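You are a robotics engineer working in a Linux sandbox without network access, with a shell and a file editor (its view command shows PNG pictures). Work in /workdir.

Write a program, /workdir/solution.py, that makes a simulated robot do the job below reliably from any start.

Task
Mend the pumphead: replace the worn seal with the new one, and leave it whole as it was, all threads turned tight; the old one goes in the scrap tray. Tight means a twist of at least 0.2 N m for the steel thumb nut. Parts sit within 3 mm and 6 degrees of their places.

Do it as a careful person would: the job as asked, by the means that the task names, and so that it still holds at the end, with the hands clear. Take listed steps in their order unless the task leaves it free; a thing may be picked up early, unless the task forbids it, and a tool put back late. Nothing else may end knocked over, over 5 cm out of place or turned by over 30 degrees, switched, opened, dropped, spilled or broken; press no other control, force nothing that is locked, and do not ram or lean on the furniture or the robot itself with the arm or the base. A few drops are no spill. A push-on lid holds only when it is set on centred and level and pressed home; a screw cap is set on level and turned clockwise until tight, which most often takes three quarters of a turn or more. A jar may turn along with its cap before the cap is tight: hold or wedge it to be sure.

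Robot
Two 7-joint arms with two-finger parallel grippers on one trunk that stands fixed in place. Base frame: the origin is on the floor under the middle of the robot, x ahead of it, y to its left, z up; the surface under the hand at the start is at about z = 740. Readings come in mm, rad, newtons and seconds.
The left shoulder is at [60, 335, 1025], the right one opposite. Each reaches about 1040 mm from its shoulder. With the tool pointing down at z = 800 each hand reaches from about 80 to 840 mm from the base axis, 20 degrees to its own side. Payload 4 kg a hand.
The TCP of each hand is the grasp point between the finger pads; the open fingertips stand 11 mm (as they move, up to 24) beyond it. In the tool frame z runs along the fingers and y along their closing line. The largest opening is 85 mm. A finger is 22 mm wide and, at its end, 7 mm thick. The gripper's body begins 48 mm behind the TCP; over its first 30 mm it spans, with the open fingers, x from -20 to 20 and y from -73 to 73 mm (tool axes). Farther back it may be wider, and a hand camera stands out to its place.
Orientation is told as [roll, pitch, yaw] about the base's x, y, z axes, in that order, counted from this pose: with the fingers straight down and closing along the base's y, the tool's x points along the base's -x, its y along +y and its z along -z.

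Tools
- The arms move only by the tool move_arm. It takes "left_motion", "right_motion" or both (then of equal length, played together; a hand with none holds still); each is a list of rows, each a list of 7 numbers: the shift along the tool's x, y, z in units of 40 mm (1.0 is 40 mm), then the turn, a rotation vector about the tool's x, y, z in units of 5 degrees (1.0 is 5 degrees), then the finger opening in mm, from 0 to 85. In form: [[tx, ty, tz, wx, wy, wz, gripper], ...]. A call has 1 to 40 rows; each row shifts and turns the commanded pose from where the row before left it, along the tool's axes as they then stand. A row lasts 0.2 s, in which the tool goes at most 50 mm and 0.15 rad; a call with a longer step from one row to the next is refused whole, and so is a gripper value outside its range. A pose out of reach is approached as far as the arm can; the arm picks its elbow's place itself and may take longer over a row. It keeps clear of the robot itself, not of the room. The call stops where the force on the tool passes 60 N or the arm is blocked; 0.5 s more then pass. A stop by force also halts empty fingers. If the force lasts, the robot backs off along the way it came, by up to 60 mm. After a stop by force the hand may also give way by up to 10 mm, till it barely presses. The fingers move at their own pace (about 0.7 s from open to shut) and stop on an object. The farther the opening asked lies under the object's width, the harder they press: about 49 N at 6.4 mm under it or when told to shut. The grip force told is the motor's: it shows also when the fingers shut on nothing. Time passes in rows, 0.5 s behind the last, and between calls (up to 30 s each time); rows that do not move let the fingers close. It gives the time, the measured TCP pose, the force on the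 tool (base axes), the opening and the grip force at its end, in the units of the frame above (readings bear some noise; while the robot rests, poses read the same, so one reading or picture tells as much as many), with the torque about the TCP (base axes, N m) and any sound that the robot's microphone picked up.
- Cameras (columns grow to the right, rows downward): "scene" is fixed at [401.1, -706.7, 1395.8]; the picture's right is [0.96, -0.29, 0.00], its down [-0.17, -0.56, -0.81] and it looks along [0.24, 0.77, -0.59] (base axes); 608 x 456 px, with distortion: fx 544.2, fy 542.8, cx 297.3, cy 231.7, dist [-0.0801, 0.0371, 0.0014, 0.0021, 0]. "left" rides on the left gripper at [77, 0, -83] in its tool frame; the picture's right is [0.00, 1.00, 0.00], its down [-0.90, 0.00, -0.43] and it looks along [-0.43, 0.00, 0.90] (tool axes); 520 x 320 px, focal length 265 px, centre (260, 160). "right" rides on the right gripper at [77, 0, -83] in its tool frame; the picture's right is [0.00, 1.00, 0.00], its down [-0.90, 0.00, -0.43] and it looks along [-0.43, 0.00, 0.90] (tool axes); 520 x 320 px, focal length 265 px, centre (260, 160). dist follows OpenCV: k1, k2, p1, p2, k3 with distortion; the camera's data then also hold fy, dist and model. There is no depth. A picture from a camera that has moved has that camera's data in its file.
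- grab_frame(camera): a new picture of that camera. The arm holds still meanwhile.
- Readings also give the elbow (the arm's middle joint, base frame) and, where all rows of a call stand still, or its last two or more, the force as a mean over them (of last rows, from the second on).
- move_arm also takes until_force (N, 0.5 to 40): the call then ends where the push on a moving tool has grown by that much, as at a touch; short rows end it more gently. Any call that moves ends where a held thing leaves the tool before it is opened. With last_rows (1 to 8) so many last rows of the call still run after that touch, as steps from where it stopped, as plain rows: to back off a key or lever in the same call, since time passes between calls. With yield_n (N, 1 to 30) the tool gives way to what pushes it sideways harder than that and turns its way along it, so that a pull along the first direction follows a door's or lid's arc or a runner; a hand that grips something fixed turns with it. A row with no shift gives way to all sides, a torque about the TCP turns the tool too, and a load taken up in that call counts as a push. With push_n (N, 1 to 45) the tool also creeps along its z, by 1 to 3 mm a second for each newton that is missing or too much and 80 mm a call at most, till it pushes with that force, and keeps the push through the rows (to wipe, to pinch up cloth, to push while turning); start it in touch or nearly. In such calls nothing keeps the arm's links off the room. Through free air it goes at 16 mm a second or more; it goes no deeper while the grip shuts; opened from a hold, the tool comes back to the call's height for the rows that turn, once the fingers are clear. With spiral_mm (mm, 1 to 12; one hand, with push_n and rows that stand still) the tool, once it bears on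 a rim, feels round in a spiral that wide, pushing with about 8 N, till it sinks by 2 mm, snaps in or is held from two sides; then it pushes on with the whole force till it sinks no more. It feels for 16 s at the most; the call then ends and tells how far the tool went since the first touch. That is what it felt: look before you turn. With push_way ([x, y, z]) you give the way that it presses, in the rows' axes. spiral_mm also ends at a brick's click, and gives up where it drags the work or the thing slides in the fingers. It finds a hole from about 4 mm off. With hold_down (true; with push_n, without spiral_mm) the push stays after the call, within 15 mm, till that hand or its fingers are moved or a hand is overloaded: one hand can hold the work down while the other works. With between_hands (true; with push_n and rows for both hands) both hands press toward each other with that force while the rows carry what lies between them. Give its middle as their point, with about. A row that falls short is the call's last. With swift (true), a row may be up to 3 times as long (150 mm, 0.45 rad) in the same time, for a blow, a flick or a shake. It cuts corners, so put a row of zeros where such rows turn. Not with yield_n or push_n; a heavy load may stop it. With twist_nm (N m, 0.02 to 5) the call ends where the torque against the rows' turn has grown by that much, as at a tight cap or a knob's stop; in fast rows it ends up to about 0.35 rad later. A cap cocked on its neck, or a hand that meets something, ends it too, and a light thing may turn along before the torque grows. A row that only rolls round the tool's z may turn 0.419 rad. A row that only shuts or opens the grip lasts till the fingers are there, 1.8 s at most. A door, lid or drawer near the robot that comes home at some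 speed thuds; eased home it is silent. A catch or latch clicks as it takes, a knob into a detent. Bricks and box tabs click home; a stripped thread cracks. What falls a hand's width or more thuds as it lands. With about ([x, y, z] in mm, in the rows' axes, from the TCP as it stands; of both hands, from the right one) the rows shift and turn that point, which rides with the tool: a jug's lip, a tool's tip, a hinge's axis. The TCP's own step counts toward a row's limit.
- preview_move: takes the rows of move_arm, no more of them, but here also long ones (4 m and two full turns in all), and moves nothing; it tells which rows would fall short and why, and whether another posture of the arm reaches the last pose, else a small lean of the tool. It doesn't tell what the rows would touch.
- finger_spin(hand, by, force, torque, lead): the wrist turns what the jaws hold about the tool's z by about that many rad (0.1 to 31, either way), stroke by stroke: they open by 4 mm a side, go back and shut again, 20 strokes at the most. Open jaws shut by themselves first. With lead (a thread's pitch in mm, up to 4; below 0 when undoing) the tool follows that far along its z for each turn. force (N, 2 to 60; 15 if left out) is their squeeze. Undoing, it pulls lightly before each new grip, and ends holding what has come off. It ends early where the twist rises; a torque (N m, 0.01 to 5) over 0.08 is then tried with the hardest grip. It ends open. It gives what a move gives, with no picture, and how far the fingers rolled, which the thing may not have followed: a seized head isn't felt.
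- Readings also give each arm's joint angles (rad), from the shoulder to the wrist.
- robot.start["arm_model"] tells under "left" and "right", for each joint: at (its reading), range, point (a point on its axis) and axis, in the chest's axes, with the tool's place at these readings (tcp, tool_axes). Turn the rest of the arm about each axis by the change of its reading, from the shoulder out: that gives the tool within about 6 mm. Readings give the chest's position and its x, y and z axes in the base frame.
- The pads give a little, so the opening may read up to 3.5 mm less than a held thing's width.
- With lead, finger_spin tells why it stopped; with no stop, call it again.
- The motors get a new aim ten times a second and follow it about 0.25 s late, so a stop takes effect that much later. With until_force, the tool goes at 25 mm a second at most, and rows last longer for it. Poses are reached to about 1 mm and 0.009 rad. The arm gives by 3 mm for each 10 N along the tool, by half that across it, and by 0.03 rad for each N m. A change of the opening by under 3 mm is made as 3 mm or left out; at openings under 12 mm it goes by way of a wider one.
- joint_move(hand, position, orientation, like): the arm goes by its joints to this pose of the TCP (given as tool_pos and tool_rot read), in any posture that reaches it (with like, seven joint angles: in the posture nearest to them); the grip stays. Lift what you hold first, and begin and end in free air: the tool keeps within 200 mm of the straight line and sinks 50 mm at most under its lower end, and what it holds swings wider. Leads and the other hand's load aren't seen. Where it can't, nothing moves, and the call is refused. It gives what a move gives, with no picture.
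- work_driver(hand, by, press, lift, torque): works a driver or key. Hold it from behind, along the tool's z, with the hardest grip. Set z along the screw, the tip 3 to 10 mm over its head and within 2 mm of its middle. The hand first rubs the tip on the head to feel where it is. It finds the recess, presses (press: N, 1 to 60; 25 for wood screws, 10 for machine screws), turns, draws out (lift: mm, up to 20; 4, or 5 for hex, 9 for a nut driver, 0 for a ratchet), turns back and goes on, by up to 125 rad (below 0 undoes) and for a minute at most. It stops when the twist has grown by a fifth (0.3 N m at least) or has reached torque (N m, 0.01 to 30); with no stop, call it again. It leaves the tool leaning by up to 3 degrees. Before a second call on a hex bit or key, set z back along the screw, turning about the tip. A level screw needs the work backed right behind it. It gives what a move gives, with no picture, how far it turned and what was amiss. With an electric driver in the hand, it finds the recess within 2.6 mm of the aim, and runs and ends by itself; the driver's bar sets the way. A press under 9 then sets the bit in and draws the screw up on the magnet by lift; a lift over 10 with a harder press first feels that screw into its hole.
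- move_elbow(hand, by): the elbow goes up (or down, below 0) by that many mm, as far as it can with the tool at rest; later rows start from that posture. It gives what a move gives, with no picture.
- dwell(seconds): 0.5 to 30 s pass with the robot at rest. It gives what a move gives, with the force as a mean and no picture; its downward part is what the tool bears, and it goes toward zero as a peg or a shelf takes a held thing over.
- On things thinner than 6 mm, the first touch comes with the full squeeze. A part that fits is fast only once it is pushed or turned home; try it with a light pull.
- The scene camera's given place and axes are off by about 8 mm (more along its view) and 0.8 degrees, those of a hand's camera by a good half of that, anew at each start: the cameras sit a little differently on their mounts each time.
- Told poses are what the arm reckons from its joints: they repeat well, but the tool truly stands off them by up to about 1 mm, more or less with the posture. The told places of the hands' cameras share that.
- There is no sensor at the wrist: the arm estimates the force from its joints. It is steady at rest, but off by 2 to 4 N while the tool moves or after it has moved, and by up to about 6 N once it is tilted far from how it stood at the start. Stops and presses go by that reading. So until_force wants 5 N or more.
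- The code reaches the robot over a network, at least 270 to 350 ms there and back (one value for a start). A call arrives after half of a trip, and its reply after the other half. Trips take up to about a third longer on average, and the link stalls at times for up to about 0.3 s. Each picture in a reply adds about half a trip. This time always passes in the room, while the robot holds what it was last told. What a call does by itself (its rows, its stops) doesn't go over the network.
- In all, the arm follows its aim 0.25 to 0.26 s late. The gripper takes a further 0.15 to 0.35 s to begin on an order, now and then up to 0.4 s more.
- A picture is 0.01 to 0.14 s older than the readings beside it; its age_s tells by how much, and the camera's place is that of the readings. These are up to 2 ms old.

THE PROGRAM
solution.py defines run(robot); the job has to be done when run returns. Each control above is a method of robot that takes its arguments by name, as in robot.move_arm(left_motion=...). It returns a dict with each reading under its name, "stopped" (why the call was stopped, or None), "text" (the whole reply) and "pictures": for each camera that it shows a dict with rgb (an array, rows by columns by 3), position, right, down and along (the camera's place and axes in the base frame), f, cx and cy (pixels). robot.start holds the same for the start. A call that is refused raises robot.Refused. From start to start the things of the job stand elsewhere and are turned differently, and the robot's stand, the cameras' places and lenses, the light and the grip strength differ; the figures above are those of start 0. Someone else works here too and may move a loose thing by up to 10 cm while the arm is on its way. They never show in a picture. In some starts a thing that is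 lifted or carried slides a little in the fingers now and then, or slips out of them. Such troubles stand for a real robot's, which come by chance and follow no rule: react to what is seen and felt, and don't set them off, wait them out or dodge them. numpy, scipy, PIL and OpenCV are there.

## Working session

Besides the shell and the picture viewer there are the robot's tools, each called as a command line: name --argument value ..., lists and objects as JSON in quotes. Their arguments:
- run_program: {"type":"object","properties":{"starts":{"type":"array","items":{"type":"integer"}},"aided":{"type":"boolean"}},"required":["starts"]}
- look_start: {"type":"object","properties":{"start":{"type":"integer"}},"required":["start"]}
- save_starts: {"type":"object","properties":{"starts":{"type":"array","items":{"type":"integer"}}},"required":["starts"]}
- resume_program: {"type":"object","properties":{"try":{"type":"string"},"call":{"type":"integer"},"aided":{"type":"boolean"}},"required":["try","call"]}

Start 0 reads:
clock: 0.0
left_tool_pos: [439.9, 134.3, 1104.1]
left_tool_rot: [0.0, 0.0, 0.0]
left_contact_force: [0.0, 0.0, 0.0]
left_torque: [0.0, 0.0, 0.0]
left_opening: 85.3
left_grip_force: 0.0
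left_joint angles: [0.077, 0.325, -0.578, 1.335, 0.176, 1.532, 2.505]
left_elbow: [190.9, 326.0, 1425.0]
right_tool_pos: [399.2, -227.5, 1110.2]
right_tool_rot: [0.0, 0.0, 0.002]
right_contact_force: [0.0, 0.0, 0.0]
right_torque: [0.0, 0.0, 0.0]
right_opening: 85.3
right_grip_force: 0.1
right_joint angles: [-0.719, 0.361, -1.414, 1.524, 0.358, 1.56, 2.454]
right_elbow: [160.0, -432.1, 1421.1]
chest position: [-0.2, -0.0, 1024.8]
chest axes: [[1.0, 0.0004, 0.0], [-0.0004, 1.0, 0.0], [0.0, 0.0, 1.0]]
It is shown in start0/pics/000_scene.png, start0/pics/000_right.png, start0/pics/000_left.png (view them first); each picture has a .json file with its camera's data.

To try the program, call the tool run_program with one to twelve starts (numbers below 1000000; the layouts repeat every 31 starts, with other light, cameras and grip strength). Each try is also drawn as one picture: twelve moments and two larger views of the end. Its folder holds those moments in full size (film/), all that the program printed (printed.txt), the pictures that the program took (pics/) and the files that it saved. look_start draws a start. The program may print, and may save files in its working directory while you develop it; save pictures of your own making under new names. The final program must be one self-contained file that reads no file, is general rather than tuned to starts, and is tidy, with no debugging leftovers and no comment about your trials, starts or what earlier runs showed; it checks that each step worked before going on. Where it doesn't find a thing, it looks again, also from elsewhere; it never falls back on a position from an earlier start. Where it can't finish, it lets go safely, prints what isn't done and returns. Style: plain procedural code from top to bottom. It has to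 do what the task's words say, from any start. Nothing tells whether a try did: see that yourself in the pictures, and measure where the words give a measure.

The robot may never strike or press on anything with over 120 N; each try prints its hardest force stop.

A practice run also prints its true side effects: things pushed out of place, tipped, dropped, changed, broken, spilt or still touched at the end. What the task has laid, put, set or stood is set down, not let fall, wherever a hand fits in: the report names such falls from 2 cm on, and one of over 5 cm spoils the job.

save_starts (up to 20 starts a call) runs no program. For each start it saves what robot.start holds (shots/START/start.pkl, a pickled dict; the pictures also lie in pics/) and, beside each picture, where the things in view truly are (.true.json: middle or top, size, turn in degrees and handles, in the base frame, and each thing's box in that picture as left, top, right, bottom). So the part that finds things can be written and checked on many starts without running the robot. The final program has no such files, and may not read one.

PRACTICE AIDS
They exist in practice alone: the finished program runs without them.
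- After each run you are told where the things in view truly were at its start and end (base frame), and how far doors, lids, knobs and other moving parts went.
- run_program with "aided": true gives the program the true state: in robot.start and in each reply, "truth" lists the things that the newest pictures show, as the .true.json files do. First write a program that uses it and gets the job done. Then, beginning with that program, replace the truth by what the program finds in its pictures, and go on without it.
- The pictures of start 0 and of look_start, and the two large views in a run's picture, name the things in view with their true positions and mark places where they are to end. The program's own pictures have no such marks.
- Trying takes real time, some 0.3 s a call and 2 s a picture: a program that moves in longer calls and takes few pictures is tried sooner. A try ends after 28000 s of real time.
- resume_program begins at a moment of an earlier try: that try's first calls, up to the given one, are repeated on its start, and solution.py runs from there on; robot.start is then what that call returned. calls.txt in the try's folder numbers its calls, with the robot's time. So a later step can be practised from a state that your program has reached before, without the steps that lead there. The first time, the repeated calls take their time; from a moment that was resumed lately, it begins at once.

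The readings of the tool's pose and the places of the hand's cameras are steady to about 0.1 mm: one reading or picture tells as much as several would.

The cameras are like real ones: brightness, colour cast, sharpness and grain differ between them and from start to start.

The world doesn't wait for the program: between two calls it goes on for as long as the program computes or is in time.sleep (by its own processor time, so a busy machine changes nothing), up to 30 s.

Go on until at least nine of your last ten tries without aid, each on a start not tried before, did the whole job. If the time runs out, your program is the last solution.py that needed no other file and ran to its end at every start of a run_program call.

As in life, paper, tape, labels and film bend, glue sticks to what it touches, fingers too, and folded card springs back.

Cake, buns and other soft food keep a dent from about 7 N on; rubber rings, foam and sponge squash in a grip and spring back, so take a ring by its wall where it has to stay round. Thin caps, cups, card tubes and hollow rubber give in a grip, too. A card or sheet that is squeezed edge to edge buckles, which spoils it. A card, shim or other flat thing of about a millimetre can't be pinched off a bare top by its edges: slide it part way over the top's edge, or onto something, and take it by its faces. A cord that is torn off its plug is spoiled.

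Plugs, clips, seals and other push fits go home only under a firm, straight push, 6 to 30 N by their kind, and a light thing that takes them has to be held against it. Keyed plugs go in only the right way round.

```bash
cd /workdir; ls -laR . | head -50; cat start0/pics/*.json; nproc; python3 -V
```

```text
.:
total 16
drwxr-xr-x  4 agent agent 4096 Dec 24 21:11 .
drwxr-xr-x 22 root  root  4096 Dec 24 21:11 ..
drwxr-xr-x  2 agent agent 4096 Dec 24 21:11 pics
drwxr-xr-x  3 agent agent 4096 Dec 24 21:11 start0

./pics:
total 8
drwxr-xr-x 2 agent agent 4096 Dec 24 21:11 .
drwxr-xr-x 4 agent agent 4096 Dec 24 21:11 ..

./start0:
total 12
drwxr-xr-x 3 agent agent 4096 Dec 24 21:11 .
drwxr-xr-x 4 agent agent 4096 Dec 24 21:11 ..
drwxr-xr-x 2 agent agent 4096 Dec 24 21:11 pics

./start0/pics:
total 796
drwxr-xr-x 2 agent agent   4096 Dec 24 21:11 .
drwxr-xr-x 3 agent agent   4096 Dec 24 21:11 ..
-rw-r--r-- 1 agent agent    192 Jan  1  1970 000_left.json
-rw-r--r-- 1 agent agent 172929 Jan  1  1970 000_left.png
-rw-r--r-- 1 agent agent    196 Jan  1  1970 000_right.json
-rw-r--r-- 1 agent agent 203562 Jan  1  1970 000_right.png
-rw-r--r-- 1 agent agent    275 Jan  1  1970 000_scene.json
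-rw-r--r-- 1 agent agent 411872 Jan  1  1970 000_scene.png
{"position": [362.7, 133.3, 1187.0], "right": [0.0002, 1.0, -0.0006], "down": [0.903, 0.0001, 0.4298], "along": [0.4298, -0.0006, -0.903], "f": 264.8, "cx": 260.0, "cy": 160.0, "age_s": 0.024}{"position": [322.0, -227.8, 1192.4], "right": [-0.0009, 1.0, -0.0015], "down": [0.9026, 0.0015, 0.4304], "along": [0.4304, -0.0009, -0.9026], "f": 264.8, "cx": 260.0, "cy": 160.0, "age_s": 0.026}{"position": [401.1, -706.7, 1395.8], "right": [0.9557, -0.2944, 0.0], "down": [-0.1732, -0.5622, -0.8086], "along": [0.2381, 0.7728, -0.5883], "f": 544.2, "cx": 297.3, "cy": 231.7, "fy": 542.8, "dist": [-0.0801, 0.0371, 0.0014, 0.0021, 0], "model": "radial", "age_s": 0.092}2
Python 3.13.15
```

View /workdir/start0/pics/000_scene.png

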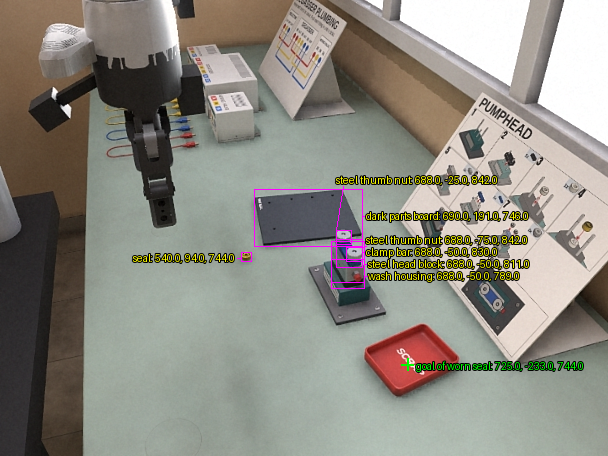

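View /workdir/start0/pics/000_right.png

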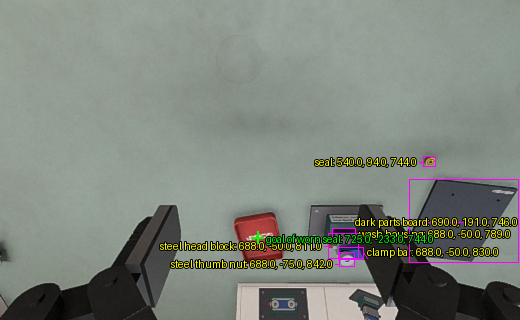

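View /workdir/start0/pics/000_left.png

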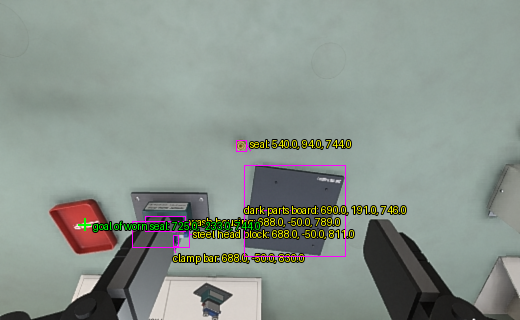

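save_starts --starts '[0,1,2,3,4,5,6,7,8,9,10,11,12,13,14,15,16,17,18,19]'

```text
shots/0: start.pkl, pics/000_scene.true.json, pics/000_right.true.json, pics/000_left.true.json
shots/1: start.pkl, pics/000_scene.true.json, pics/000_right.true.json, pics/000_left.true.json
shots/2: start.pkl, pics/000_scene.true.json, pics/000_right.true.json, pics/000_left.true.json
shots/3: start.pkl, pics/000_scene.true.json, pics/000_right.true.json, pics/000_left.true.json
shots/4: start.pkl, pics/000_scene.true.json, pics/000_right.true.json, pics/000_left.true.json
shots/5: start.pkl, pics/000_scene.true.json, pics/000_right.true.json, pics/000_left.true.json
shots/6: start.pkl, pics/000_scene.true.json, pics/000_right.true.json, pics/000_left.true.json
shots/7: start.pkl, pics/000_scene.true.json, pics/000_right.true.json, pics/000_left.true.json
shots/8: start.pkl, pics/000_scene.true.json, pics/000_right.true.json, pics/000_left.true.json
shots/9: start.pkl, pics/000_scene.true.json, pics/000_right.true.json, pics/000_left.true.json
shots/10: start.pkl, pics/000_scene.true.json, pics/000_right.true.json, pics/000_left.true.json
shots/11: start.pkl, pics/000_scene.true.json, pics/000_right.true.json, pics/000_left.true.json
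shots/12: start.pkl, pics/000_scene.true.json, pics/000_right.true.json, pics/000_left.true.json
shots/13: start.pkl, pics/000_scene.true.json, pics/000_right.true.json, pics/000_left.true.json
shots/14: start.pkl, pics/000_scene.true.json, pics/000_right.true.json, pics/000_left.true.json
shots/15: start.pkl, pics/000_scene.true.json, pics/000_right.true.json, pics/000_left.true.json
shots/16: start.pkl, pics/000_scene.true.json, pics/000_right.true.json, pics/000_left.true.json
shots/17: start.pkl, pics/000_scene.true.json, pics/000_right.true.json, pics/000_left.true.json
shots/18: start.pkl, pics/000_scene.true.json, pics/000_right.true.json, pics/000_left.true.json
shots/19: start.pkl, pics/000_scene.true.json, pics/000_right.true.json, pics/000_left.true.json
```

```bash
cd /workdir; ls -R shots | head -30; ls pics | head; cat shots/0/pics/*scene*.true.json
```

```text
shots:
0
1
10
11
12
13
14
15
16
17
18
19
2
3
4
5
6
7
8
9

shots/0:
pics
start.pkl

shots/0/pics:
000_left.json
000_left.png
000_left.true.json
{"time_s": 0.0, "things": [{"name": "wash housing", "centre": [688.0, -50.0, 789.0], "size": [70.0, 34.0, 14.0], "yaw": -90.0, "tilt": 0, "foot_top_z": [782.0, 796.0], "box": [331, 259, 364, 288]}, {"name": "seal", "centre": [540.0, 94.0, 744.0], "size": [18.0, 17.0, 9.0], "yaw": -150.0, "tilt": 0, "foot_top_z": [740.0, 749.0], "box": [241, 252, 251, 261]}, {"name": "steel head block", "centre": [688.0, -50.0, 811.0], "size": [100.0, 34.0, 30.0], "yaw": -90.0, "tilt": 0, "foot_top_z": [796.0, 826.0], "box": [331, 241, 364, 282]}, {"name": "clamp bar", "centre": [688.0, -50.0, 830.0], "size": [70.0, 22.0, 9.0], "yaw": -90.0, "tilt": 0, "foot_top_z": [826.0, 835.0], "box": [336, 239, 362, 267]}, {"name": "steel thumb nut", "centre": [688.0, -25.0, 842.0], "size":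 [26.0, 26.0, 15.0], "yaw": -90.0, "tilt": 0, "foot_top_z": [835.0, 850.0], "box": [336, 230, 351, 244]}, {"name": "steel thumb nut", "centre": [688.0, -75.0, 842.0], "size": [26.0, 26.0, 15.0], "yaw": -90.0, "tilt": 0, "foot_top_z": [835.0, 850.0], "box": [346, 247, 362, 261]}, {"name": "scrap", "top": [725.0, -233.0, 744.0], "size": [84.0, 114.0], "yaw": -79.0}, {"name": "dark parts board", "centre": [690.0, 191.0, 746.0], "size": [170.0, 200.0, 13.0], "yaw": -97.0, "tilt": 0, "foot_top_z": [740.0, 753.0], "box": [254, 189, 362, 246]}]}
```

save_starts --starts '[20,21,22,23,24,25,26,27,28,29,30]'

```text
shots/20: start.pkl, pics/000_scene.true.json, pics/000_right.true.json, pics/000_left.true.json
shots/21: start.pkl, pics/000_scene.true.json, pics/000_right.true.json, pics/000_left.true.json
shots/22: start.pkl, pics/000_scene.true.json, pics/000_right.true.json, pics/000_left.true.json
shots/23: start.pkl, pics/000_scene.true.json, pics/000_right.true.json, pics/000_left.true.json
shots/24: start.pkl, pics/000_scene.true.json, pics/000_right.true.json, pics/000_left.true.json
shots/25: start.pkl, pics/000_scene.true.json, pics/000_right.true.json, pics/000_left.true.json
shots/26: start.pkl, pics/000_scene.true.json, pics/000_right.true.json, pics/000_left.true.json
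shots/27: start.pkl, pics/000_scene.true.json, pics/000_right.true.json, pics/000_left.true.json
shots/28: start.pkl, pics/000_scene.true.json, pics/000_right.true.json, pics/000_left.true.json
shots/29: start.pkl, pics/000_scene.true.json, pics/000_right.true.json, pics/000_left.true.json
shots/30: start.pkl, pics/000_scene.true.json, pics/000_right.true.json, pics/000_left.true.json
```

```bash
cd /workdir; cat > show.py <<'E'
import json,pickle,sys
for s in range(31):
    d=pickle.load(open(f'shots/{s}/start.pkl','rb'))
    print('==',s,d['left_tool_pos'],d['right_tool_pos'],d['chest position'], [round(x) for x in d['pictures']['scene']['position']])
    t=json.load(open(f'shots/{s}/pics/000_scene.true.json'))
    for o in t['things']:
        print('   ',o['name'],o.get('centre',o.get('top')),o['size'],o['yaw'],o.get('foot_top_z'))
E
python3 show.py; python3 -c "
import pickle
d=pickle.load(open('shots/0/start.pkl','rb'))
for k,v in d.items():
    if k!='pictures': print(k,repr(v))
print({k:{a:(b if a!='rgb' else b.shape) for a,b in v.items()} for k,v in d['pictures'].items()})
"
```

```text
== 0 [439.9, 134.3, 1104.1] [399.2, -227.5, 1110.2] [-0.2, -0.0, 1024.8] [401, -707, 1396]
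    wash housing [688.0, -50.0, 789.0] [70.0, 34.0, 14.0] -90.0 [782.0, 796.0]
    seal [540.0, 94.0, 744.0] [18.0, 17.0, 9.0] -150.0 [740.0, 749.0]
    steel head block [688.0, -50.0, 811.0] [100.0, 34.0, 30.0] -90.0 [796.0, 826.0]
    clamp bar [688.0, -50.0, 830.0] [70.0, 22.0, 9.0] -90.0 [826.0, 835.0]
    steel thumb nut [688.0, -25.0, 842.0] [26.0, 26.0, 15.0] -90.0 [835.0, 850.0]
    steel thumb nut [688.0, -75.0, 842.0] [26.0, 26.0, 15.0] -90.0 [835.0, 850.0]
    scrap [725.0, -233.0, 744.0] [84.0, 114.0] -79.0 None
    dark parts board [690.0, 191.0, 746.0] [170.0, 200.0, 13.0] -97.0 [740.0, 753.0]
== 1 [456.5, 294.3, 1069.6] [509.9, -186.6, 1039.4] [-0.0, 0.0, 1024.8] [196, 1018, 1579]
    wash housing [688.0, 50.0, 789.0] [70.0, 34.0, 14.0] -90.0 [782.0, 796.0]
    seal [587.0, 384.0, 744.0] [18.0, 17.0, 9.0] -98.0 [740.0, 749.0]
    steel head block [688.0, 50.0, 811.0] [100.0, 34.0, 30.0] -90.0 [796.0, 826.0]
    clamp bar [688.0, 50.0, 830.0] [70.0, 22.0, 9.0] -90.0 [826.0, 835.0]
    steel thumb nut [688.0, 75.0, 842.0] [26.0, 26.0, 15.0] -90.0 [835.0, 850.0]
    steel thumb nut [688.0, 25.0, 842.0] [26.0, 26.0, 15.0] -90.0 [835.0, 850.0]
    scrap [668.0, -173.0, 744.0] [84.0, 114.0] -108.0 None
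    scrap tray [668.0, -173.0, 751.0] [90.0, 120.0, 22.0] -108.0 [740.0, 762.0]
    dark parts board [719.0, 308.0, 746.0] [170.0, 200.0, 13.0] -92.0 [740.0, 753.0]
== 2 [523.7, 146.8, 1024.5] [391.8, -241.6, 1125.7] [-0.1, 0.1, 1024.8] [374, -511, 1603]
    wash housing [688.0, -100.0, 789.0] [70.0, 34.0, 14.0] -90.0 [782.0, 796.0]
    seal [747.0, 271.0, 744.0] [18.0, 17.0, 9.0] -177.0 [740.0, 749.0]
    steel head block [688.0, -100.0, 811.0] [100.0, 34.0, 30.0] -90.0 [796.0, 826.0]
    clamp bar [688.0, -100.0, 830.0] [70.0, 22.0, 9.0] -90.0 [826.0, 835.0]
    steel thumb nut [688.0, -75.0, 842.0] [26.0, 26.0, 15.0] -90.0 [835.0, 850.0]
    steel thumb nut [688.0, -125.0, 842.0] [26.0, 26.0, 15.0] -90.0 [835.0, 850.0]
    scrap [683.0, -316.0, 744.0] [84.0, 114.0] -73.0 None
    dark parts board [634.0, 114.0, 746.0] [170.0, 200.0, 13.0] -110.0 [740.0, 753.0]
== 3 [484.2, 247.0, 1069.3] [453.0, -78.9, 1072.4] [-0.0, 0.1, 1024.8] [338, 741, 1340]
    wash housing [638.0, 150.0, 789.0] [70.0, 34.0, 14.0] -90.0 [782.0, 796.0]
    seal [745.0, 174.0, 744.0] [18.0, 17.0, 9.0] 38.0 [740.0, 749.0]
    steel head block [638.0, 150.0, 811.0] [100.0, 34.0, 30.0] -90.0 [796.0, 826.0]
    clamp bar [638.0, 150.0, 830.0] [70.0, 22.0, 9.0] -90.0 [826.0, 835.0]
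    steel thumb nut [638.0, 175.0, 842.0] [26.0, 26.0, 15.0] -90.0 [835.0, 850.0]
    steel thumb nut [638.0, 125.0, 842.0] [26.0, 26.0, 15.0] -90.0 [835.0, 850.0]
    scrap [672.0, -69.0, 744.0] [84.0, 114.0] -54.0 None
    dark parts board [535.0, 334.0, 746.0] [170.0, 200.0, 13.0] -85.0 [740.0, 753.0]
    scrap tray [672.0, -69.0, 751.0] [90.0, 120.0, 22.0] -54.0 [740.0, 762.0]
== 4 [413.9, 200.0, 1094.5] [418.5, -189.5, 1112.9] [0.1, 0.1, 1024.9] [452, 506, 1568]
    wash housing [638.0, 50.0, 789.0] [70.0, 34.0, 14.0] -90.0 [782.0, 796.0]
    seal [682.0, 241.0, 752.0] [18.0, 17.0, 9.0] -39.0 [748.0, 757.0]
    steel head block [638.0, 50.0, 811.0] [100.0, 34.0, 30.0] -90.0 [796.0, 826.0]
    clamp bar [638.0, 50.0, 830.0] [70.0, 22.0, 9.0] -90.0 [826.0, 835.0]
    steel thumb nut [638.0, 75.0, 842.0] [26.0, 26.0, 15.0] -90.0 [835.0, 850.0]
    steel thumb nut [638.0, 25.0, 842.0] [26.0, 26.0, 15.0] -90.0 [835.0, 850.0]
    scrap [611.0, -171.0, 744.0] [84.0, 114.0] -86.0 None
    scrap tray [611.0, -171.0, 751.0] [90.0, 120.0, 22.0] -86.0 [740.0, 762.0]
    dark parts board [664.0, 295.0, 746.0] [170.0, 200.0, 13.0] -107.0 [740.0, 753.0]
== 5 [430.5, 161.9, 1056.9] [462.8, -287.1, 1101.4] [-0.1, 0.0, 1024.8] [169, -625, 1250]
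    wash housing [638.0, -50.0, 789.0] [70.0, 34.0, 14.0] -90.0 [782.0, 796.0]
    seal [646.0, 189.0, 752.0] [18.0, 17.0, 9.0] -119.0 [748.0, 757.0]
    steel head block [638.0, -50.0, 811.0] [100.0, 34.0, 30.0] -90.0 [796.0, 826.0]
    clamp bar [638.0, -50.0, 830.0] [70.0, 22.0, 9.0] -90.0 [826.0, 835.0]
    steel thumb nut [638.0, -25.0, 842.0] [26.0, 26.0, 15.0] -90.0 [835.0, 850.0]
    steel thumb nut [638.0, -75.0, 842.0] [26.0, 26.0, 15.0] -90.0 [835.0, 850.0]
    scrap [616.0, -232.0, 744.0] [84.0, 114.0] -55.0 None
    dark parts board [591.0, 164.0, 746.0] [170.0, 200.0, 13.0] -54.0 [740.0, 753.0]
    scrap tray [616.0, -232.0, 751.0] [90.0, 120.0, 22.0] -55.0 [740.0, 762.0]
== 6 [452.8, 78.4, 1106.7] [499.0, -382.3, 1091.0] [0.1, 0.0, 1024.8] [465, 291, 1578]
    wash housing [638.0, -100.0, 789.0] [70.0, 34.0, 14.0] -90.0 [782.0, 796.0]
    seal [707.0, 6.0, 744.0] [18.0, 17.0, 9.0] 85.0 [740.0, 749.0]
    steel head block [638.0, -100.0, 811.0] [100.0, 34.0, 30.0] -90.0 [796.0, 826.0]
    clamp bar [638.0, -100.0, 830.0] [70.0, 22.0, 9.0] -90.0 [826.0, 835.0]
    steel thumb nut [638.0, -75.0, 842.0] [26.0, 26.0, 15.0] -90.0 [835.0, 850.0]
    steel thumb nut [638.0, -125.0, 842.0] [26.0, 26.0, 15.0] -90.0 [835.0, 850.0]
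    scrap [671.0, -249.0, 744.0] [84.0, 114.0] -87.0 None
    dark parts board [590.0, 113.0, 746.0] [170.0, 200.0, 13.0] -93.0 [740.0, 753.0]
    scrap tray [671.0, -249.0, 751.0] [90.0, 120.0, 22.0] -87.0 [740.0, 762.0]
== 7 [417.9, 191.7, 1122.9] [487.9, -239.6, 1051.7] [0.1, 0.0, 1025.0] [61, 822, 1625]
    wash housing [638.0, 50.0, 789.0] [70.0, 34.0, 14.0] -90.0 [782.0, 796.0]
    seal [485.0, 47.0, 744.0] [18.0, 17.0, 9.0] 61.0 [740.0, 749.0]
    steel head block [638.0, 50.0, 811.0] [100.0, 34.0, 30.0] -90.0 [796.0, 826.0]
    clamp bar [638.0, 50.0, 830.0] [70.0, 22.0, 9.0] -90.0 [826.0, 835.0]
    steel thumb nut [638.0, 75.0, 842.0] [26.0, 26.0, 15.0] -90.0 [835.0, 850.0]
    steel thumb nut [638.0, 25.0, 842.0] [26.0, 26.0, 15.0] -90.0 [835.0, 850.0]
    scrap [611.0, -161.0, 744.0] [84.0, 114.0] -79.0 None
    scrap tray [611.0, -161.0, 751.0] [90.0, 120.0, 22.0] -79.0 [740.0, 762.0]
    dark parts board [623.0, 305.0, 746.0] [170.0, 200.0, 13.0] -118.0 [740.0, 753.0]
== 8 [368.4, 75.3, 1134.0] [395.4, -234.9, 1130.2] [0.0, -0.1, 1024.8] [394, 511, 1516]
    wash housing [638.0, -100.0, 789.0] [70.0, 34.0, 14.0] -90.0 [782.0, 796.0]
    seal [508.0, -143.0, 744.0] [18.0, 17.0, 9.0] 161.0 [740.0, 749.0]
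    steel head block [638.0, -100.0, 811.0] [100.0, 34.0, 30.0] -90.0 [796.0, 826.0]
    clamp bar [638.0, -100.0, 830.0] [70.0, 22.0, 9.0] -90.0 [826.0, 835.0]
    steel thumb nut [638.0, -75.0, 842.0] [26.0, 26.0, 15.0] -90.0 [835.0, 850.0]
    steel thumb nut [638.0, -125.0, 842.0] [26.0, 26.0, 15.0] -90.0 [835.0, 850.0]
    scrap [604.0, -263.0, 744.0] [84.0, 114.0] -77.0 None
    dark parts board [544.0, 141.0, 746.0] [170.0, 200.0, 13.0] -105.0 [740.0, 753.0]
    scrap tray [604.0, -263.0, 751.0] [90.0, 120.0, 22.0] -77.0 [740.0, 762.0]
== 9 [495.3, 223.3, 1040.7] [440.7, -130.9, 1093.8] [-0.0, -0.2, 1024.8] [242, -507, 1342]
    wash housing [638.0, 50.0, 789.0] [70.0, 34.0, 14.0] -90.0 [782.0, 796.0]
    seal [587.0, 36.0, 749.0] [18.0, 17.0, 9.0] 87.0 [739.0, 758.0]
    steel head block [638.0, 50.0, 811.0] [100.0, 34.0, 30.0] -90.0 [796.0, 826.0]
    clamp bar [638.0, 50.0, 830.0] [70.0, 22.0, 9.0] -90.0 [826.0, 835.0]
    steel thumb nut [638.0, 75.0, 842.0] [26.0, 26.0, 15.0] -90.0 [835.0, 850.0]
    steel thumb nut [638.0, 25.0, 842.0] [26.0, 26.0, 15.0] -90.0 [835.0, 850.0]
    scrap [611.0, -88.0, 744.0] [84.0, 114.0] -88.0 None
    dark parts board [506.0, 282.0, 746.0] [170.0, 200.0, 13.0] -128.0 [740.0, 753.0]
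    scrap tray [611.0, -88.0, 751.0] [90.0, 120.0, 22.0] -88.0 [740.0, 762.0]
    pump leaflet [858.0, 69.0, 873.0] [420.0, 193.0, 265.0] -90.0 [740.0, 1005.0]
== 10 [539.8, 57.4, 1091.8] [463.6, -283.9, 1063.4] [-0.1, -0.0, 1024.9] [422, -587, 1513]
    wash housing [688.0, -100.0, 789.0] [70.0, 34.0, 14.0] -90.0 [782.0, 796.0]
    seal [644.0, -111.0, 752.0] [18.0, 17.0, 9.0] 69.0 [748.0, 757.0]
    steel head block [688.0, -100.0, 811.0] [100.0, 34.0, 30.0] -90.0 [796.0, 826.0]
    clamp bar [688.0, -100.0, 830.0] [70.0, 22.0, 9.0] -90.0 [826.0, 835.0]
    steel thumb nut [688.0, -75.0, 842.0] [26.0, 26.0, 15.0] -90.0 [835.0, 850.0]
    steel thumb nut [688.0, -125.0, 842.0] [26.0, 26.0, 15.0] -90.0 [835.0, 850.0]
    scrap [658.0, -276.0, 744.0] [84.0, 114.0] -60.0 None
    scrap tray [658.0, -276.0, 751.0] [90.0, 120.0, 22.0] -60.0 [740.0, 762.0]
    dark parts board [711.0, 136.0, 746.0] [170.0, 200.0, 13.0] -98.0 [740.0, 753.0]
== 11 [428.0, 166.8, 1115.3] [404.1, -219.8, 1112.3] [0.0, -0.2, 1024.8] [149, -608, 1402]
    wash housing [688.0, -100.0, 789.0] [70.0, 34.0, 14.0] -90.0 [782.0, 796.0]
    seal [551.0, 249.0, 744.0] [18.0, 17.0, 9.0] 117.0 [740.0, 749.0]
    steel head block [688.0, -100.0, 811.0] [100.0, 34.0, 30.0] -90.0 [796.0, 826.0]
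    clamp bar [688.0, -100.0, 830.0] [70.0, 22.0, 9.0] -90.0 [826.0, 835.0]
    steel thumb nut [688.0, -75.0, 842.0] [26.0, 26.0, 15.0] -90.0 [835.0, 850.0]
    steel thumb nut [688.0, -125.0, 842.0] [26.0, 26.0, 15.0] -90.0 [835.0, 850.0]
    scrap [633.0, -288.0, 744.0] [84.0, 114.0] -74.0 None
    dark parts board [618.0, 90.0, 746.0] [170.0, 200.0, 13.0] -85.0 [740.0, 753.0]
    scrap tray [633.0, -288.0, 751.0] [90.0, 120.0, 22.0] -74.0 [740.0, 762.0]
== 12 [441.4, 128.0, 1121.8] [414.5, -199.1, 1074.2] [0.1, 0.1, 1024.8] [158, 946, 1596]
    wash housing [638.0, -50.0, 789.0] [70.0, 34.0, 14.0] -90.0 [782.0, 796.0]
    seal [502.0, 299.0, 744.0] [18.0, 17.0, 9.0] -93.0 [740.0, 749.0]
    steel head block [638.0, -50.0, 811.0] [100.0, 34.0, 30.0] -90.0 [796.0, 826.0]
    clamp bar [638.0, -50.0, 830.0] [70.0, 22.0, 9.0] -90.0 [826.0, 835.0]
    steel thumb nut [638.0, -25.0, 842.0] [26.0, 26.0, 15.0] -90.0 [835.0, 850.0]
    steel thumb nut [638.0, -75.0, 842.0] [26.0, 26.0, 15.0] -90.0 [835.0, 850.0]
    scrap [539.0, -227.0, 744.0] [84.0, 114.0] -124.0 None
    scrap tray [539.0, -227.0, 751.0] [90.0, 120.0, 22.0] -124.0 [740.0, 762.0]
    dark parts board [672.0, 149.0, 746.0] [170.0, 200.0, 13.0] -99.0 [740.0, 753.0]
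== 13 [432.6, 155.7, 1118.0] [398.7, -229.7, 1095.0] [0.0, -0.0, 1024.7] [340, -631, 1459]
    wash housing [638.0, -100.0, 789.0] [70.0, 34.0, 14.0] -90.0 [782.0, 796.0]
    seal [555.0, 207.0, 749.0] [18.0, 17.0, 9.0] -116.0 [737.0, 760.0]
    steel head block [638.0, -100.0, 811.0] [100.0, 34.0, 30.0] -90.0 [796.0, 826.0]
    clamp bar [638.0, -100.0, 830.0] [70.0, 22.0, 9.0] -90.0 [826.0, 835.0]
    steel thumb nut [638.0, -75.0, 842.0] [26.0, 26.0, 15.0] -90.0 [835.0, 850.0]
    steel thumb nut [638.0, -125.0, 842.0] [26.0, 26.0, 15.0] -90.0 [835.0, 850.0]
    scrap [594.0, -271.0, 744.0] [84.0, 114.0] -105.0 None
    scrap tray [594.0, -271.0, 751.0] [90.0, 120.0, 22.0] -105.0 [740.0, 762.0]
    dark parts board [659.0, 133.0, 746.0] [170.0, 200.0, 13.0] -91.0 [740.0, 753.0]
== 14 [442.6, 123.5, 1104.4] [407.0, -214.0, 1131.3] [-0.0, -0.1, 1024.9] [349, 566, 1385]
    wash housing [638.0, -50.0, 789.0] [70.0, 34.0, 14.0] -90.0 [782.0, 796.0]
    seal [586.0, 181.0, 752.0] [18.0, 17.0, 9.0] -129.0 [748.0, 757.0]
    steel head block [638.0, -50.0, 811.0] [100.0, 34.0, 30.0] -90.0 [796.0, 826.0]
    clamp bar [638.0, -50.0, 830.0] [70.0, 22.0, 9.0] -90.0 [826.0, 835.0]
    steel thumb nut [638.0, -25.0, 842.0] [26.0, 26.0, 15.0] -90.0 [835.0, 850.0]
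    steel thumb nut [638.0, -75.0, 842.0] [26.0, 26.0, 15.0] -90.0 [835.0, 850.0]
    scrap [577.0, -261.0, 744.0] [84.0, 114.0] -87.0 None
    dark parts board [556.0, 173.0, 746.0] [170.0, 200.0, 13.0] -117.0 [740.0, 753.0]
    scrap tray [577.0, -261.0, 751.0] [90.0, 120.0, 22.0] -87.0 [740.0, 762.0]
== 15 [435.9, 145.6, 1125.5] [503.7, -203.6, 1029.9] [-0.1, -0.0, 1024.8] [271, 589, 1339]
    wash housing [638.0, -50.0, 789.0] [70.0, 34.0, 14.0] -90.0 [782.0, 796.0]
    seal [757.0, 239.0, 744.0] [18.0, 17.0, 9.0] -139.0 [740.0, 749.0]
    steel head block [638.0, -50.0, 811.0] [100.0, 34.0, 30.0] -90.0 [796.0, 826.0]
    clamp bar [638.0, -50.0, 830.0] [70.0, 22.0, 9.0] -90.0 [826.0, 835.0]
    steel thumb nut [638.0, -25.0, 842.0] [26.0, 26.0, 15.0] -90.0 [835.0, 850.0]
    steel thumb nut [638.0, -75.0, 842.0] [26.0, 26.0, 15.0] -90.0 [835.0, 850.0]
    scrap [632.0, -237.0, 744.0] [84.0, 114.0] -99.0 None
    scrap tray [632.0, -237.0, 751.0] [90.0, 120.0, 22.0] -99.0 [740.0, 762.0]
    dark parts board [595.0, 149.0, 746.0] [170.0, 200.0, 13.0] -88.0 [740.0, 753.0]
== 16 [474.8, 263.5, 1095.3] [430.6, -161.3, 1083.9] [0.1, 0.1, 1024.8] [344, 653, 1449]
    wash housing [638.0, 50.0, 789.0] [70.0, 34.0, 14.0] -90.0 [782.0, 796.0]
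    seal [595.0, 112.0, 752.0] [18.0, 17.0, 9.0] 16.0 [748.0, 757.0]
    steel head block [638.0, 50.0, 811.0] [100.0, 34.0, 30.0] -90.0 [796.0, 826.0]
    clamp bar [638.0, 50.0, 830.0] [70.0, 22.0, 9.0] -90.0 [826.0, 835.0]
    steel thumb nut [638.0, 75.0, 842.0] [26.0, 26.0, 15.0] -90.0 [835.0, 850.0]
    steel thumb nut [638.0, 25.0, 842.0] [26.0, 26.0, 15.0] -90.0 [835.0, 850.0]
    scrap [643.0, -102.0, 744.0] [84.0, 114.0] -90.0 None
    dark parts board [604.0, 308.0, 746.0] [170.0, 200.0, 13.0] -71.0 [740.0, 753.0]
    scrap tray [643.0, -102.0, 751.0] [90.0, 120.0, 22.0] -90.0 [740.0, 762.0]
== 17 [434.5, 150.4, 1081.3] [413.2, -201.7, 1076.7] [0.1, -0.2, 1024.8] [458, -453, 1559]
    wash housing [688.0, 0.0, 789.0] [70.0, 34.0, 14.0] -90.0 [782.0, 796.0]
    seal [539.0, 195.0, 752.0] [18.0, 17.0, 9.0] -33.0 [748.0, 757.0]
    steel head block [688.0, 0.0, 811.0] [100.0, 34.0, 30.0] -90.0 [796.0, 826.0]
    clamp bar [688.0, 0.0, 830.0] [70.0, 22.0, 9.0] -90.0 [826.0, 835.0]
    steel thumb nut [688.0, 25.0, 842.0] [26.0, 26.0, 15.0] -90.0 [835.0, 850.0]
    steel thumb nut [688.0, -25.0, 842.0] [26.0, 26.0, 15.0] -90.0 [835.0, 850.0]
    scrap [576.0, -157.0, 744.0] [84.0, 114.0] -85.0 None
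    dark parts board [550.0, 206.0, 746.0] [170.0, 200.0, 13.0] -51.0 [740.0, 753.0]
    scrap tray [576.0, -157.0, 751.0] [90.0, 120.0, 22.0] -85.0 [740.0, 762.0]
== 18 [497.4, 218.8, 1063.4] [509.9, -188.0, 1038.1] [-0.1, 0.0, 1024.7] [364, 642, 1485]
    wash housing [638.0, 50.0, 789.0] [70.0, 34.0, 14.0] -90.0 [782.0, 796.0]
    seal [477.0, 94.0, 744.0] [18.0, 17.0, 9.0] 30.0 [740.0, 749.0]
    steel head block [638.0, 50.0, 811.0] [100.0, 34.0, 30.0] -90.0 [796.0, 826.0]
    clamp bar [638.0, 50.0, 830.0] [70.0, 22.0, 9.0] -90.0 [826.0, 835.0]
    steel thumb nut [638.0, 75.0, 842.0] [26.0, 26.0, 15.0] -90.0 [835.0, 850.0]
    steel thumb nut [638.0, 25.0, 842.0] [26.0, 26.0, 15.0] -90.0 [835.0, 850.0]
    scrap [595.0, -169.0, 744.0] [84.0, 114.0] -96.0 None
    scrap tray [595.0, -169.0, 751.0] [90.0, 120.0, 22.0] -96.0 [740.0, 762.0]
    dark parts board [673.0, 288.0, 746.0] [170.0, 200.0, 13.0] -81.0 [740.0, 753.0]
== 19 [431.9, 159.4, 1084.7] [427.4, -169.7, 1092.8] [-0.0, 0.1, 1024.7] [169, 582, 1382]
    wash housing [688.0, 0.0, 789.0] [70.0, 34.0, 14.0] -90.0 [782.0, 796.0]
    seal [592.0, 234.0, 752.0] [18.0, 17.0, 9.0] 155.0 [748.0, 757.0]
    steel head block [688.0, 0.0, 811.0] [100.0, 34.0, 30.0] -90.0 [796.0, 826.0]
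    clamp bar [688.0, 0.0, 830.0] [70.0, 22.0, 9.0] -90.0 [826.0, 835.0]
    steel thumb nut [688.0, 25.0, 842.0] [26.0, 26.0, 15.0] -90.0 [835.0, 850.0]
    steel thumb nut [688.0, -25.0, 842.0] [26.0, 26.0, 15.0] -90.0 [835.0, 850.0]
    scrap [650.0, -192.0, 744.0] [84.0, 114.0] -95.0 None
    dark parts board [617.0, 182.0, 746.0] [170.0, 200.0, 13.0] -50.0 [740.0, 753.0]
    scrap tray [650.0, -192.0, 751.0] [90.0, 120.0, 22.0] -95.0 [740.0, 762.0]
== 20 [422.5, 183.2, 1121.0] [487.5, -239.5, 1027.1] [-0.1, 0.2, 1024.8] [308, 572, 1538]
    wash housing [638.0, 50.0, 789.0] [70.0, 34.0, 14.0] -90.0 [782.0, 796.0]
    seal [540.0, 89.0, 744.0] [18.0, 17.0, 9.0] -88.0 [740.0, 749.0]
    steel head block [638.0, 50.0, 811.0] [100.0, 34.0, 30.0] -90.0 [796.0, 826.0]
    clamp bar [638.0, 50.0, 830.0] [70.0, 22.0, 9.0] -90.0 [826.0, 835.0]
    steel thumb nut [638.0, 75.0, 842.0] [26.0, 26.0, 15.0] -90.0 [835.0, 850.0]
    steel thumb nut [638.0, 25.0, 842.0] [26.0, 26.0, 15.0] -90.0 [835.0, 850.0]
    scrap [717.0, -141.0, 744.0] [84.0, 114.0] -97.0 None
    scrap tray [717.0, -141.0, 751.0] [90.0, 120.0, 22.0] -97.0 [740.0, 762.0]
    dark parts board [617.0, 277.0, 746.0] [170.0, 200.0, 13.0] -88.0 [740.0, 753.0]
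== 21 [428.4, 166.3, 1066.9] [422.9, -180.5, 1120.2] [-0.0, -0.0, 1024.8] [298, 554, 1567]
    wash housing [638.0, -50.0, 789.0] [70.0, 34.0, 14.0] -90.0 [782.0, 796.0]
    seal [428.0, 302.0, 744.0] [18.0, 17.0, 9.0] 51.0 [740.0, 749.0]
    steel head block [638.0, -50.0, 811.0] [100.0, 34.0, 30.0] -90.0 [796.0, 826.0]
    clamp bar [638.0, -50.0, 830.0] [70.0, 22.0, 9.0] -90.0 [826.0, 835.0]
    steel thumb nut [638.0, -25.0, 842.0] [26.0, 26.0, 15.0] -90.0 [835.0, 850.0]
    steel thumb nut [638.0, -75.0, 842.0] [26.0, 26.0, 15.0] -90.0 [835.0, 850.0]
    scrap [538.0, -172.0, 744.0] [84.0, 114.0] -67.0 None
    dark parts board [603.0, 136.0, 746.0] [170.0, 200.0, 13.0] -75.0 [740.0, 753.0]
    scrap tray [538.0, -172.0, 751.0] [90.0, 120.0, 22.0] -67.0 [740.0, 762.0]
== 22 [446.3, 110.9, 1056.1] [458.5, -292.0, 1110.8] [0.0, 0.1, 1024.7] [474, 556, 1436]
    wash housing [688.0, -100.0, 789.0] [70.0, 34.0, 14.0] -90.0 [782.0, 796.0]
    seal [610.0, 199.0, 749.0] [18.0, 17.0, 9.0] -178.0 [740.0, 758.0]
    steel head block [688.0, -100.0, 811.0] [100.0, 34.0, 30.0] -90.0 [796.0, 826.0]
    clamp bar [688.0, -100.0, 830.0] [70.0, 22.0, 9.0] -90.0 [826.0, 835.0]
    steel thumb nut [688.0, -75.0, 842.0] [26.0, 26.0, 15.0] -90.0 [835.0, 850.0]
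    steel thumb nut [688.0, -125.0, 842.0] [26.0, 26.0, 15.0] -90.0 [835.0, 850.0]
    scrap [676.0, -259.0, 744.0] [84.0, 114.0] -115.0 None
    dark parts board [691.0, 110.0, 746.0] [170.0, 200.0, 13.0] -88.0 [740.0, 753.0]
    scrap tray [676.0, -259.0, 751.0] [90.0, 120.0, 22.0] -115.0 [740.0, 762.0]
== 23 [444.5, 117.6, 1058.9] [515.8, -355.4, 1024.6] [-0.1, 0.0, 1024.9] [442, 615, 1401]
    wash housing [688.0, -100.0, 789.0] [70.0, 34.0, 14.0] -90.0 [782.0, 796.0]
    seal [698.0, 270.0, 744.0] [18.0, 17.0, 9.0] -48.0 [740.0, 749.0]
    steel head block [688.0, -100.0, 811.0] [100.0, 34.0, 30.0] -90.0 [796.0, 826.0]
    clamp bar [688.0, -100.0, 830.0] [70.0, 22.0, 9.0] -90.0 [826.0, 835.0]
    steel thumb nut [688.0, -75.0, 842.0] [26.0, 26.0, 15.0] -90.0 [835.0, 850.0]
    steel thumb nut [688.0, -125.0, 842.0] [26.0, 26.0, 15.0] -90.0 [835.0, 850.0]
    scrap [687.0, -305.0, 744.0] [84.0, 114.0] -63.0 None
    scrap tray [687.0, -305.0, 751.0] [90.0, 120.0, 22.0] -63.0 [740.0, 762.0]
    dark parts board [666.0, 81.0, 746.0] [170.0, 200.0, 13.0] -93.0 [740.0, 753.0]
== 24 [502.4, 207.3, 1023.7] [437.9, -137.3, 1130.9] [-0.0, -0.2, 1024.9] [95, -722, 1754]
    wash housing [638.0, 50.0, 789.0] [70.0, 34.0, 14.0] -90.0 [782.0, 796.0]
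    seal [464.0, 236.0, 744.0] [18.0, 17.0, 9.0] 76.0 [740.0, 749.0]
    steel head block [638.0, 50.0, 811.0] [100.0, 34.0, 30.0] -90.0 [796.0, 826.0]
    clamp bar [638.0, 50.0, 830.0] [70.0, 22.0, 9.0] -90.0 [826.0, 835.0]
    steel thumb nut [638.0, 75.0, 842.0] [26.0, 26.0, 15.0] -90.0 [835.0, 850.0]
    steel thumb nut [638.0, 25.0, 842.0] [26.0, 26.0, 15.0] -90.0 [835.0, 850.0]
    scrap [651.0, -174.0, 744.0] [84.0, 114.0] -95.0 None
    dark parts board [664.0, 263.0, 746.0] [170.0, 200.0, 13.0] -97.0 [740.0, 753.0]
    scrap tray [651.0, -174.0, 751.0] [90.0, 120.0, 22.0] -95.0 [740.0, 762.0]
== 25 [530.2, 117.7, 1025.2] [396.8, -232.6, 1110.7] [0.0, 0.1, 1024.8] [423, -774, 1338]
    wash housing [688.0, -100.0, 789.0] [70.0, 34.0, 14.0] -90.0 [782.0, 796.0]
    seal [615.0, 185.0, 752.0] [18.0, 17.0, 9.0] -51.0 [748.0, 757.0]
    steel head block [688.0, -100.0, 811.0] [100.0, 34.0, 30.0] -90.0 [796.0, 826.0]
    clamp bar [688.0, -100.0, 830.0] [70.0, 22.0, 9.0] -90.0 [826.0, 835.0]
    steel thumb nut [688.0, -75.0, 842.0] [26.0, 26.0, 15.0] -90.0 [835.0, 850.0]
    steel thumb nut [688.0, -125.0, 842.0] [26.0, 26.0, 15.0] -90.0 [835.0, 850.0]
    scrap [529.0, -170.0, 744.0] [84.0, 114.0] 164.0 None
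    dark parts board [620.0, 136.0, 746.0] [170.0, 200.0, 13.0] -86.0 [740.0, 753.0]
    scrap tray [529.0, -170.0, 751.0] [90.0, 120.0, 22.0] 164.0 [740.0, 762.0]
== 26 [376.3, 11.0, 1030.3] [472.4, -412.0, 1045.7] [0.0, 0.1, 1024.7] [5, -820, 1126]
    wash housing [638.0, -150.0, 789.0] [70.0, 34.0, 14.0] -90.0 [782.0, 796.0]
    seal [421.0, -90.0, 744.0] [18.0, 17.0, 9.0] -95.0 [740.0, 749.0]
    steel head block [638.0, -150.0, 811.0] [100.0, 34.0, 30.0] -90.0 [796.0, 826.0]
    clamp bar [638.0, -150.0, 830.0] [70.0, 22.0, 9.0] -90.0 [826.0, 835.0]
    steel thumb nut [638.0, -125.0, 842.0] [26.0, 26.0, 15.0] -90.0 [835.0, 850.0]
    steel thumb nut [638.0, -175.0, 842.0] [26.0, 26.0, 15.0] -90.0 [835.0, 850.0]
    scrap [490.0, -294.0, 744.0] [84.0, 114.0] 38.0 None
    scrap tray [490.0, -294.0, 751.0] [90.0, 120.0, 22.0] 38.0 [740.0, 762.0]
    dark parts board [560.0, 70.0, 746.0] [170.0, 200.0, 13.0] -88.0 [740.0, 753.0]
== 27 [477.5, 257.5, 1036.2] [524.6, -141.4, 1031.7] [0.2, -0.1, 1024.6] [468, -620, 1378]
    wash housing [638.0, 50.0, 789.0] [70.0, 34.0, 14.0] -90.0 [782.0, 796.0]
    seal [492.0, 158.0, 744.0] [18.0, 17.0, 9.0] 138.0 [740.0, 749.0]
    steel head block [638.0, 50.0, 811.0] [100.0, 34.0, 30.0] -90.0 [796.0, 826.0]
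    clamp bar [638.0, 50.0, 830.0] [70.0, 22.0, 9.0] -90.0 [826.0, 835.0]
    steel thumb nut [638.0, 75.0, 842.0] [26.0, 26.0, 15.0] -90.0 [835.0, 850.0]
    steel thumb nut [638.0, 25.0, 842.0] [26.0, 26.0, 15.0] -90.0 [835.0, 850.0]
    scrap [717.0, -100.0, 744.0] [84.0, 114.0] -95.0 None
    dark parts board [594.0, 288.0, 746.0] [170.0, 200.0, 13.0] -83.0 [740.0, 753.0]
    scrap tray [717.0, -100.0, 751.0] [90.0, 120.0, 22.0] -95.0 [740.0, 762.0]
    pump leaflet [865.0, 203.0, 873.0] [420.0, 193.0, 265.0] -76.0 [740.0, 1005.0]
== 28 [505.6, 199.5, 1055.6] [432.9, -154.3, 1060.4] [0.1, -0.1, 1024.8] [385, 873, 1139]
    wash housing [638.0, 50.0, 789.0] [70.0, 34.0, 14.0] -90.0 [782.0, 796.0]
    seal [437.0, 127.0, 744.0] [18.0, 17.0, 9.0] 175.0 [740.0, 749.0]
    steel head block [638.0, 50.0, 811.0] [100.0, 34.0, 30.0] -90.0 [796.0, 826.0]
    clamp bar [638.0, 50.0, 830.0] [70.0, 22.0, 9.0] -90.0 [826.0, 835.0]
    steel thumb nut [638.0, 75.0, 842.0] [26.0, 26.0, 15.0] -90.0 [835.0, 850.0]
    steel thumb nut [638.0, 25.0, 842.0] [26.0, 26.0, 15.0] -90.0 [835.0, 850.0]
    scrap [635.0, -129.0, 744.0] [84.0, 114.0] -87.0 None
    dark parts board [557.0, 301.0, 746.0] [170.0, 200.0, 13.0] -116.0 [740.0, 753.0]
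    scrap tray [635.0, -129.0, 751.0] [90.0, 120.0, 22.0] -87.0 [740.0, 762.0]
    pump leaflet [860.0, 122.0, 873.0] [420.0, 193.0, 265.0] -101.0 [740.0, 1005.0]
== 29 [429.5, 164.6, 1065.2] [492.4, -231.2, 1052.6] [0.1, -0.1, 1024.7] [-142, 810, 1522]
    wash housing [688.0, 0.0, 789.0] [70.0, 34.0, 14.0] -90.0 [782.0, 796.0]
    seal [500.0, 293.0, 744.0] [18.0, 17.0, 9.0] -52.0 [740.0, 749.0]
    steel head block [688.0, 0.0, 811.0] [100.0, 34.0, 30.0] -90.0 [796.0, 826.0]
    clamp bar [688.0, 0.0, 830.0] [70.0, 22.0, 9.0] -90.0 [826.0, 835.0]
    steel thumb nut [688.0, 25.0, 842.0] [26.0, 26.0, 15.0] -90.0 [835.0, 850.0]
    steel thumb nut [688.0, -25.0, 842.0] [26.0, 26.0, 15.0] -90.0 [835.0, 850.0]
    scrap [714.0, -142.0, 744.0] [84.0, 114.0] -79.0 None
    scrap tray [714.0, -142.0, 751.0] [90.0, 120.0, 22.0] -79.0 [740.0, 762.0]
    dark parts board [713.0, 203.0, 746.0] [170.0, 200.0, 13.0] -80.0 [740.0, 753.0]
== 30 [484.2, 247.0, 1077.1] [436.1, -145.8, 1080.3] [0.1, 0.0, 1024.6] [231, 709, 1334]
    wash housing [638.0, 50.0, 789.0] [70.0, 34.0, 14.0] -90.0 [782.0, 796.0]
    seal [548.0, -20.0, 744.0] [18.0, 17.0, 9.0] 102.0 [740.0, 749.0]
    steel head block [638.0, 50.0, 811.0] [100.0, 34.0, 30.0] -90.0 [796.0, 826.0]
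    clamp bar [638.0, 50.0, 830.0] [70.0, 22.0, 9.0] -90.0 [826.0, 835.0]
    steel thumb nut [638.0, 75.0, 842.0] [26.0, 26.0, 15.0] -90.0 [835.0, 850.0]
    steel thumb nut [638.0, 25.0, 842.0] [26.0, 26.0, 15.0] -90.0 [835.0, 850.0]
    scrap [595.0, -138.0, 744.0] [84.0, 114.0] -81.0 None
    scrap tray [595.0, -138.0, 751.0] [90.0, 120.0, 22.0] -81.0 [740.0, 762.0]
    dark parts board [661.0, 230.0, 746.0] [170.0, 200.0, 13.0] -95.0 [740.0, 753.0]
stopped None
text 'clock: 0.0\nleft_tool_pos: [439.9, 134.3, 1104.1]\nleft_tool_rot: [0.0, 0.0, 0.0]\nleft_contact_force: [0.0, 0.0, 0.0]\nleft_torque: [0.0, 0.0, 0.0]\nleft_opening: 85.3\nleft_grip_force: 0.0\nleft_joint angles: [0.077, 0.325, -0.578, 1.335, 0.176, 1.532, 2.505]\nleft_elbow: [190.9, 326.0, 1425.0]\nright_tool_pos: [399.2, -227.5, 1110.2]\nright_tool_rot: [0.0, 0.0, 0.002]\nright_contact_force: [0.0, 0.0, 0.0]\nright_torque: [0.0, 0.0, 0.0]\nright_opening: 85.3\nright_grip_force: 0.1\nright_joint angles: [-0.719, 0.361, -1.414, 1.524, 0.358, 1.56, 2.454]\nright_elbow: [160.0, -432.1, 1421.1]\nchest position: [-0.2, -0.0, 1024.8]\nchest axes: [[1.0, 0.0004, 0.0], [-0.0004, 1.0, 0.0], [0.0, 0.0, 1.0]]'
clock 0.0
left_tool_pos [439.9, 134.3, 1104.1]
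left_tool_rot [0.0, 0.0, 0.0]
left_contact_force [0.0, 0.0, 0.0]
left_torque [0.0, 0.0, 0.0]
left_opening 85.3
left_grip_force 0.0
left_joint angles [0.077, 0.325, -0.578, 1.335, 0.176, 1.532, 2.505]
left_elbow [190.9, 326.0, 1425.0]
right_tool_pos [399.2, -227.5, 1110.2]
right_tool_rot [0.0, 0.0, 0.002]
right_contact_force [0.0, 0.0, 0.0]
right_torque [0.0, 0.0, 0.0]
right_opening 85.3
right_grip_force 0.1
right_joint angles [-0.719, 0.361, -1.414, 1.524, 0.358, 1.56, 2.454]
right_elbow [160.0, -432.1, 1421.1]
chest position [-0.2, -0.0, 1024.8]
chest axes [[1.0, 0.0004, 0.0], [-0.0004, 1.0, 0.0], [0.0, 0.0, 1.0]]
arm_model {'left': {'at': [0.07679, 0.32481, -0.57788, 1.33553, 0.17558, 1.53153, 2.50437], 'range': [[-3.05433, 3.05433], [-2.19911, 2.19911], [-3.05433, 3.05433], [0.03491, 2.53073], [-3.05433, 3.05433], [-2.04204, 2.04204], [-3.05433, 3.05433]], 'point': [[60.0, 330.0, -128.4], [60.4, 335.4, 0.0], [127.9, 336.6, 199.4], [191.1, 326.3, 399.9], [354.8, 197.4, 392.8], [439.8, 134.2, 388.7], [439.7, 134.1, 221.2]], 'axis': [[0.0, 0.0, -1.0], [0.0767, 0.9971, 0.0], [0.3183, -0.0245, 0.9477], [0.5803, 0.7955, -0.1743], [0.8032, -0.5945, -0.0391], [0.595, 0.8038, 0.0001], [0.0002, 0.0, -1.0]], 'slides': [False, False, False, False, False, False, False], 'tcp': [439.8, 134.1, 79.2], 'tool_axes': [[-1.0, 0.0, -0.0002], [0.0, 1.0, 0.0], [0.0002, 0.0, -1.0]]}, 'right': {'at': [-0.71977, 0.36041, -1.41459, 1.52315, 0.35709, 1.5605, 2.45446], 'range': [[-3.05433, 3.05433], [-2.19911, 2.19911], [-3.05433, 3.05433], [0.03491, 2.53073], [-3.05433, 3.05433], [-2.04204, 2.04204], [-3.05433, 3.05433]], 'point': [[60.0, -330.0, -128.4], [56.5, -334.0, 0.0], [108.1, -387.8, 196.9], [160.1, -432.0, 395.9], [317.3, -295.1, 396.0], [399.0, -227.7, 394.9], [399.1, -227.7, 227.5]],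 'axis': [[0.0, 0.0, 1.0], [0.6592, 0.752, 0.0], [-0.2652, 0.2325, -0.9357], [-0.5925, 0.7264, 0.3484], [-0.7725, -0.635, 0.0102], [-0.635, 0.7725, -0.0011], [-0.0008, 0.0008, 1.0]], 'slides': [False, False, False, False, False, False, False], 'tcp': [399.2, -227.8, 85.4], 'tool_axes': [[-1.0, -0.0009, -0.0008], [-0.0009, 1.0, -0.0008], [0.0008, -0.0008, -1.0]]}}
{'scene': {'position': array([ 401.1, -706.7, 1395.8]), 'right': array([ 0.9557, -0.2944,  0.    ]), 'down': array([-0.1732, -0.5622, -0.8086]), 'along': array([ 0.2381,  0.7728, -0.5883]), 'f': 544.2, 'cx': 297.3, 'cy': 231.7, 'fy': 542.8, 'dist': array([-0.0801,  0.0371,  0.0014,  0.0021,  0.    ]), 'model': 'radial', 'age_s': 0.092, 'rgb': (456, 608, 3)}, 'right': {'position': array([ 322. , -227.8, 1192.4]), 'right': array([-9.0e-04,  1.0e+00, -1.5e-03]), 'down': array([0.9026, 0.0015, 0.4304]), 'along': array([ 4.304e-01, -9.000e-04, -9.026e-01]), 'f': 264.8, 'cx': 260.0, 'cy': 160.0, 'age_s': 0.026, 'rgb': (320, 520, 3)}, 'left': {'position': array([ 362.7,  133.3, 1187. ]), 'right': array([ 2.e-04,  1.e+00, -6.e-04]), 'down': array([9.030e-01, 1.000e-04, 4.298e-01]), 'along': array([ 4.298e-01, -6.000e-04, -9.030e-01]), 'f': 264.8, 'cx': 260.0, 'cy': 160.0, 'age_s': 0.024, 'rgb': (320, 520, 3)}}
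```

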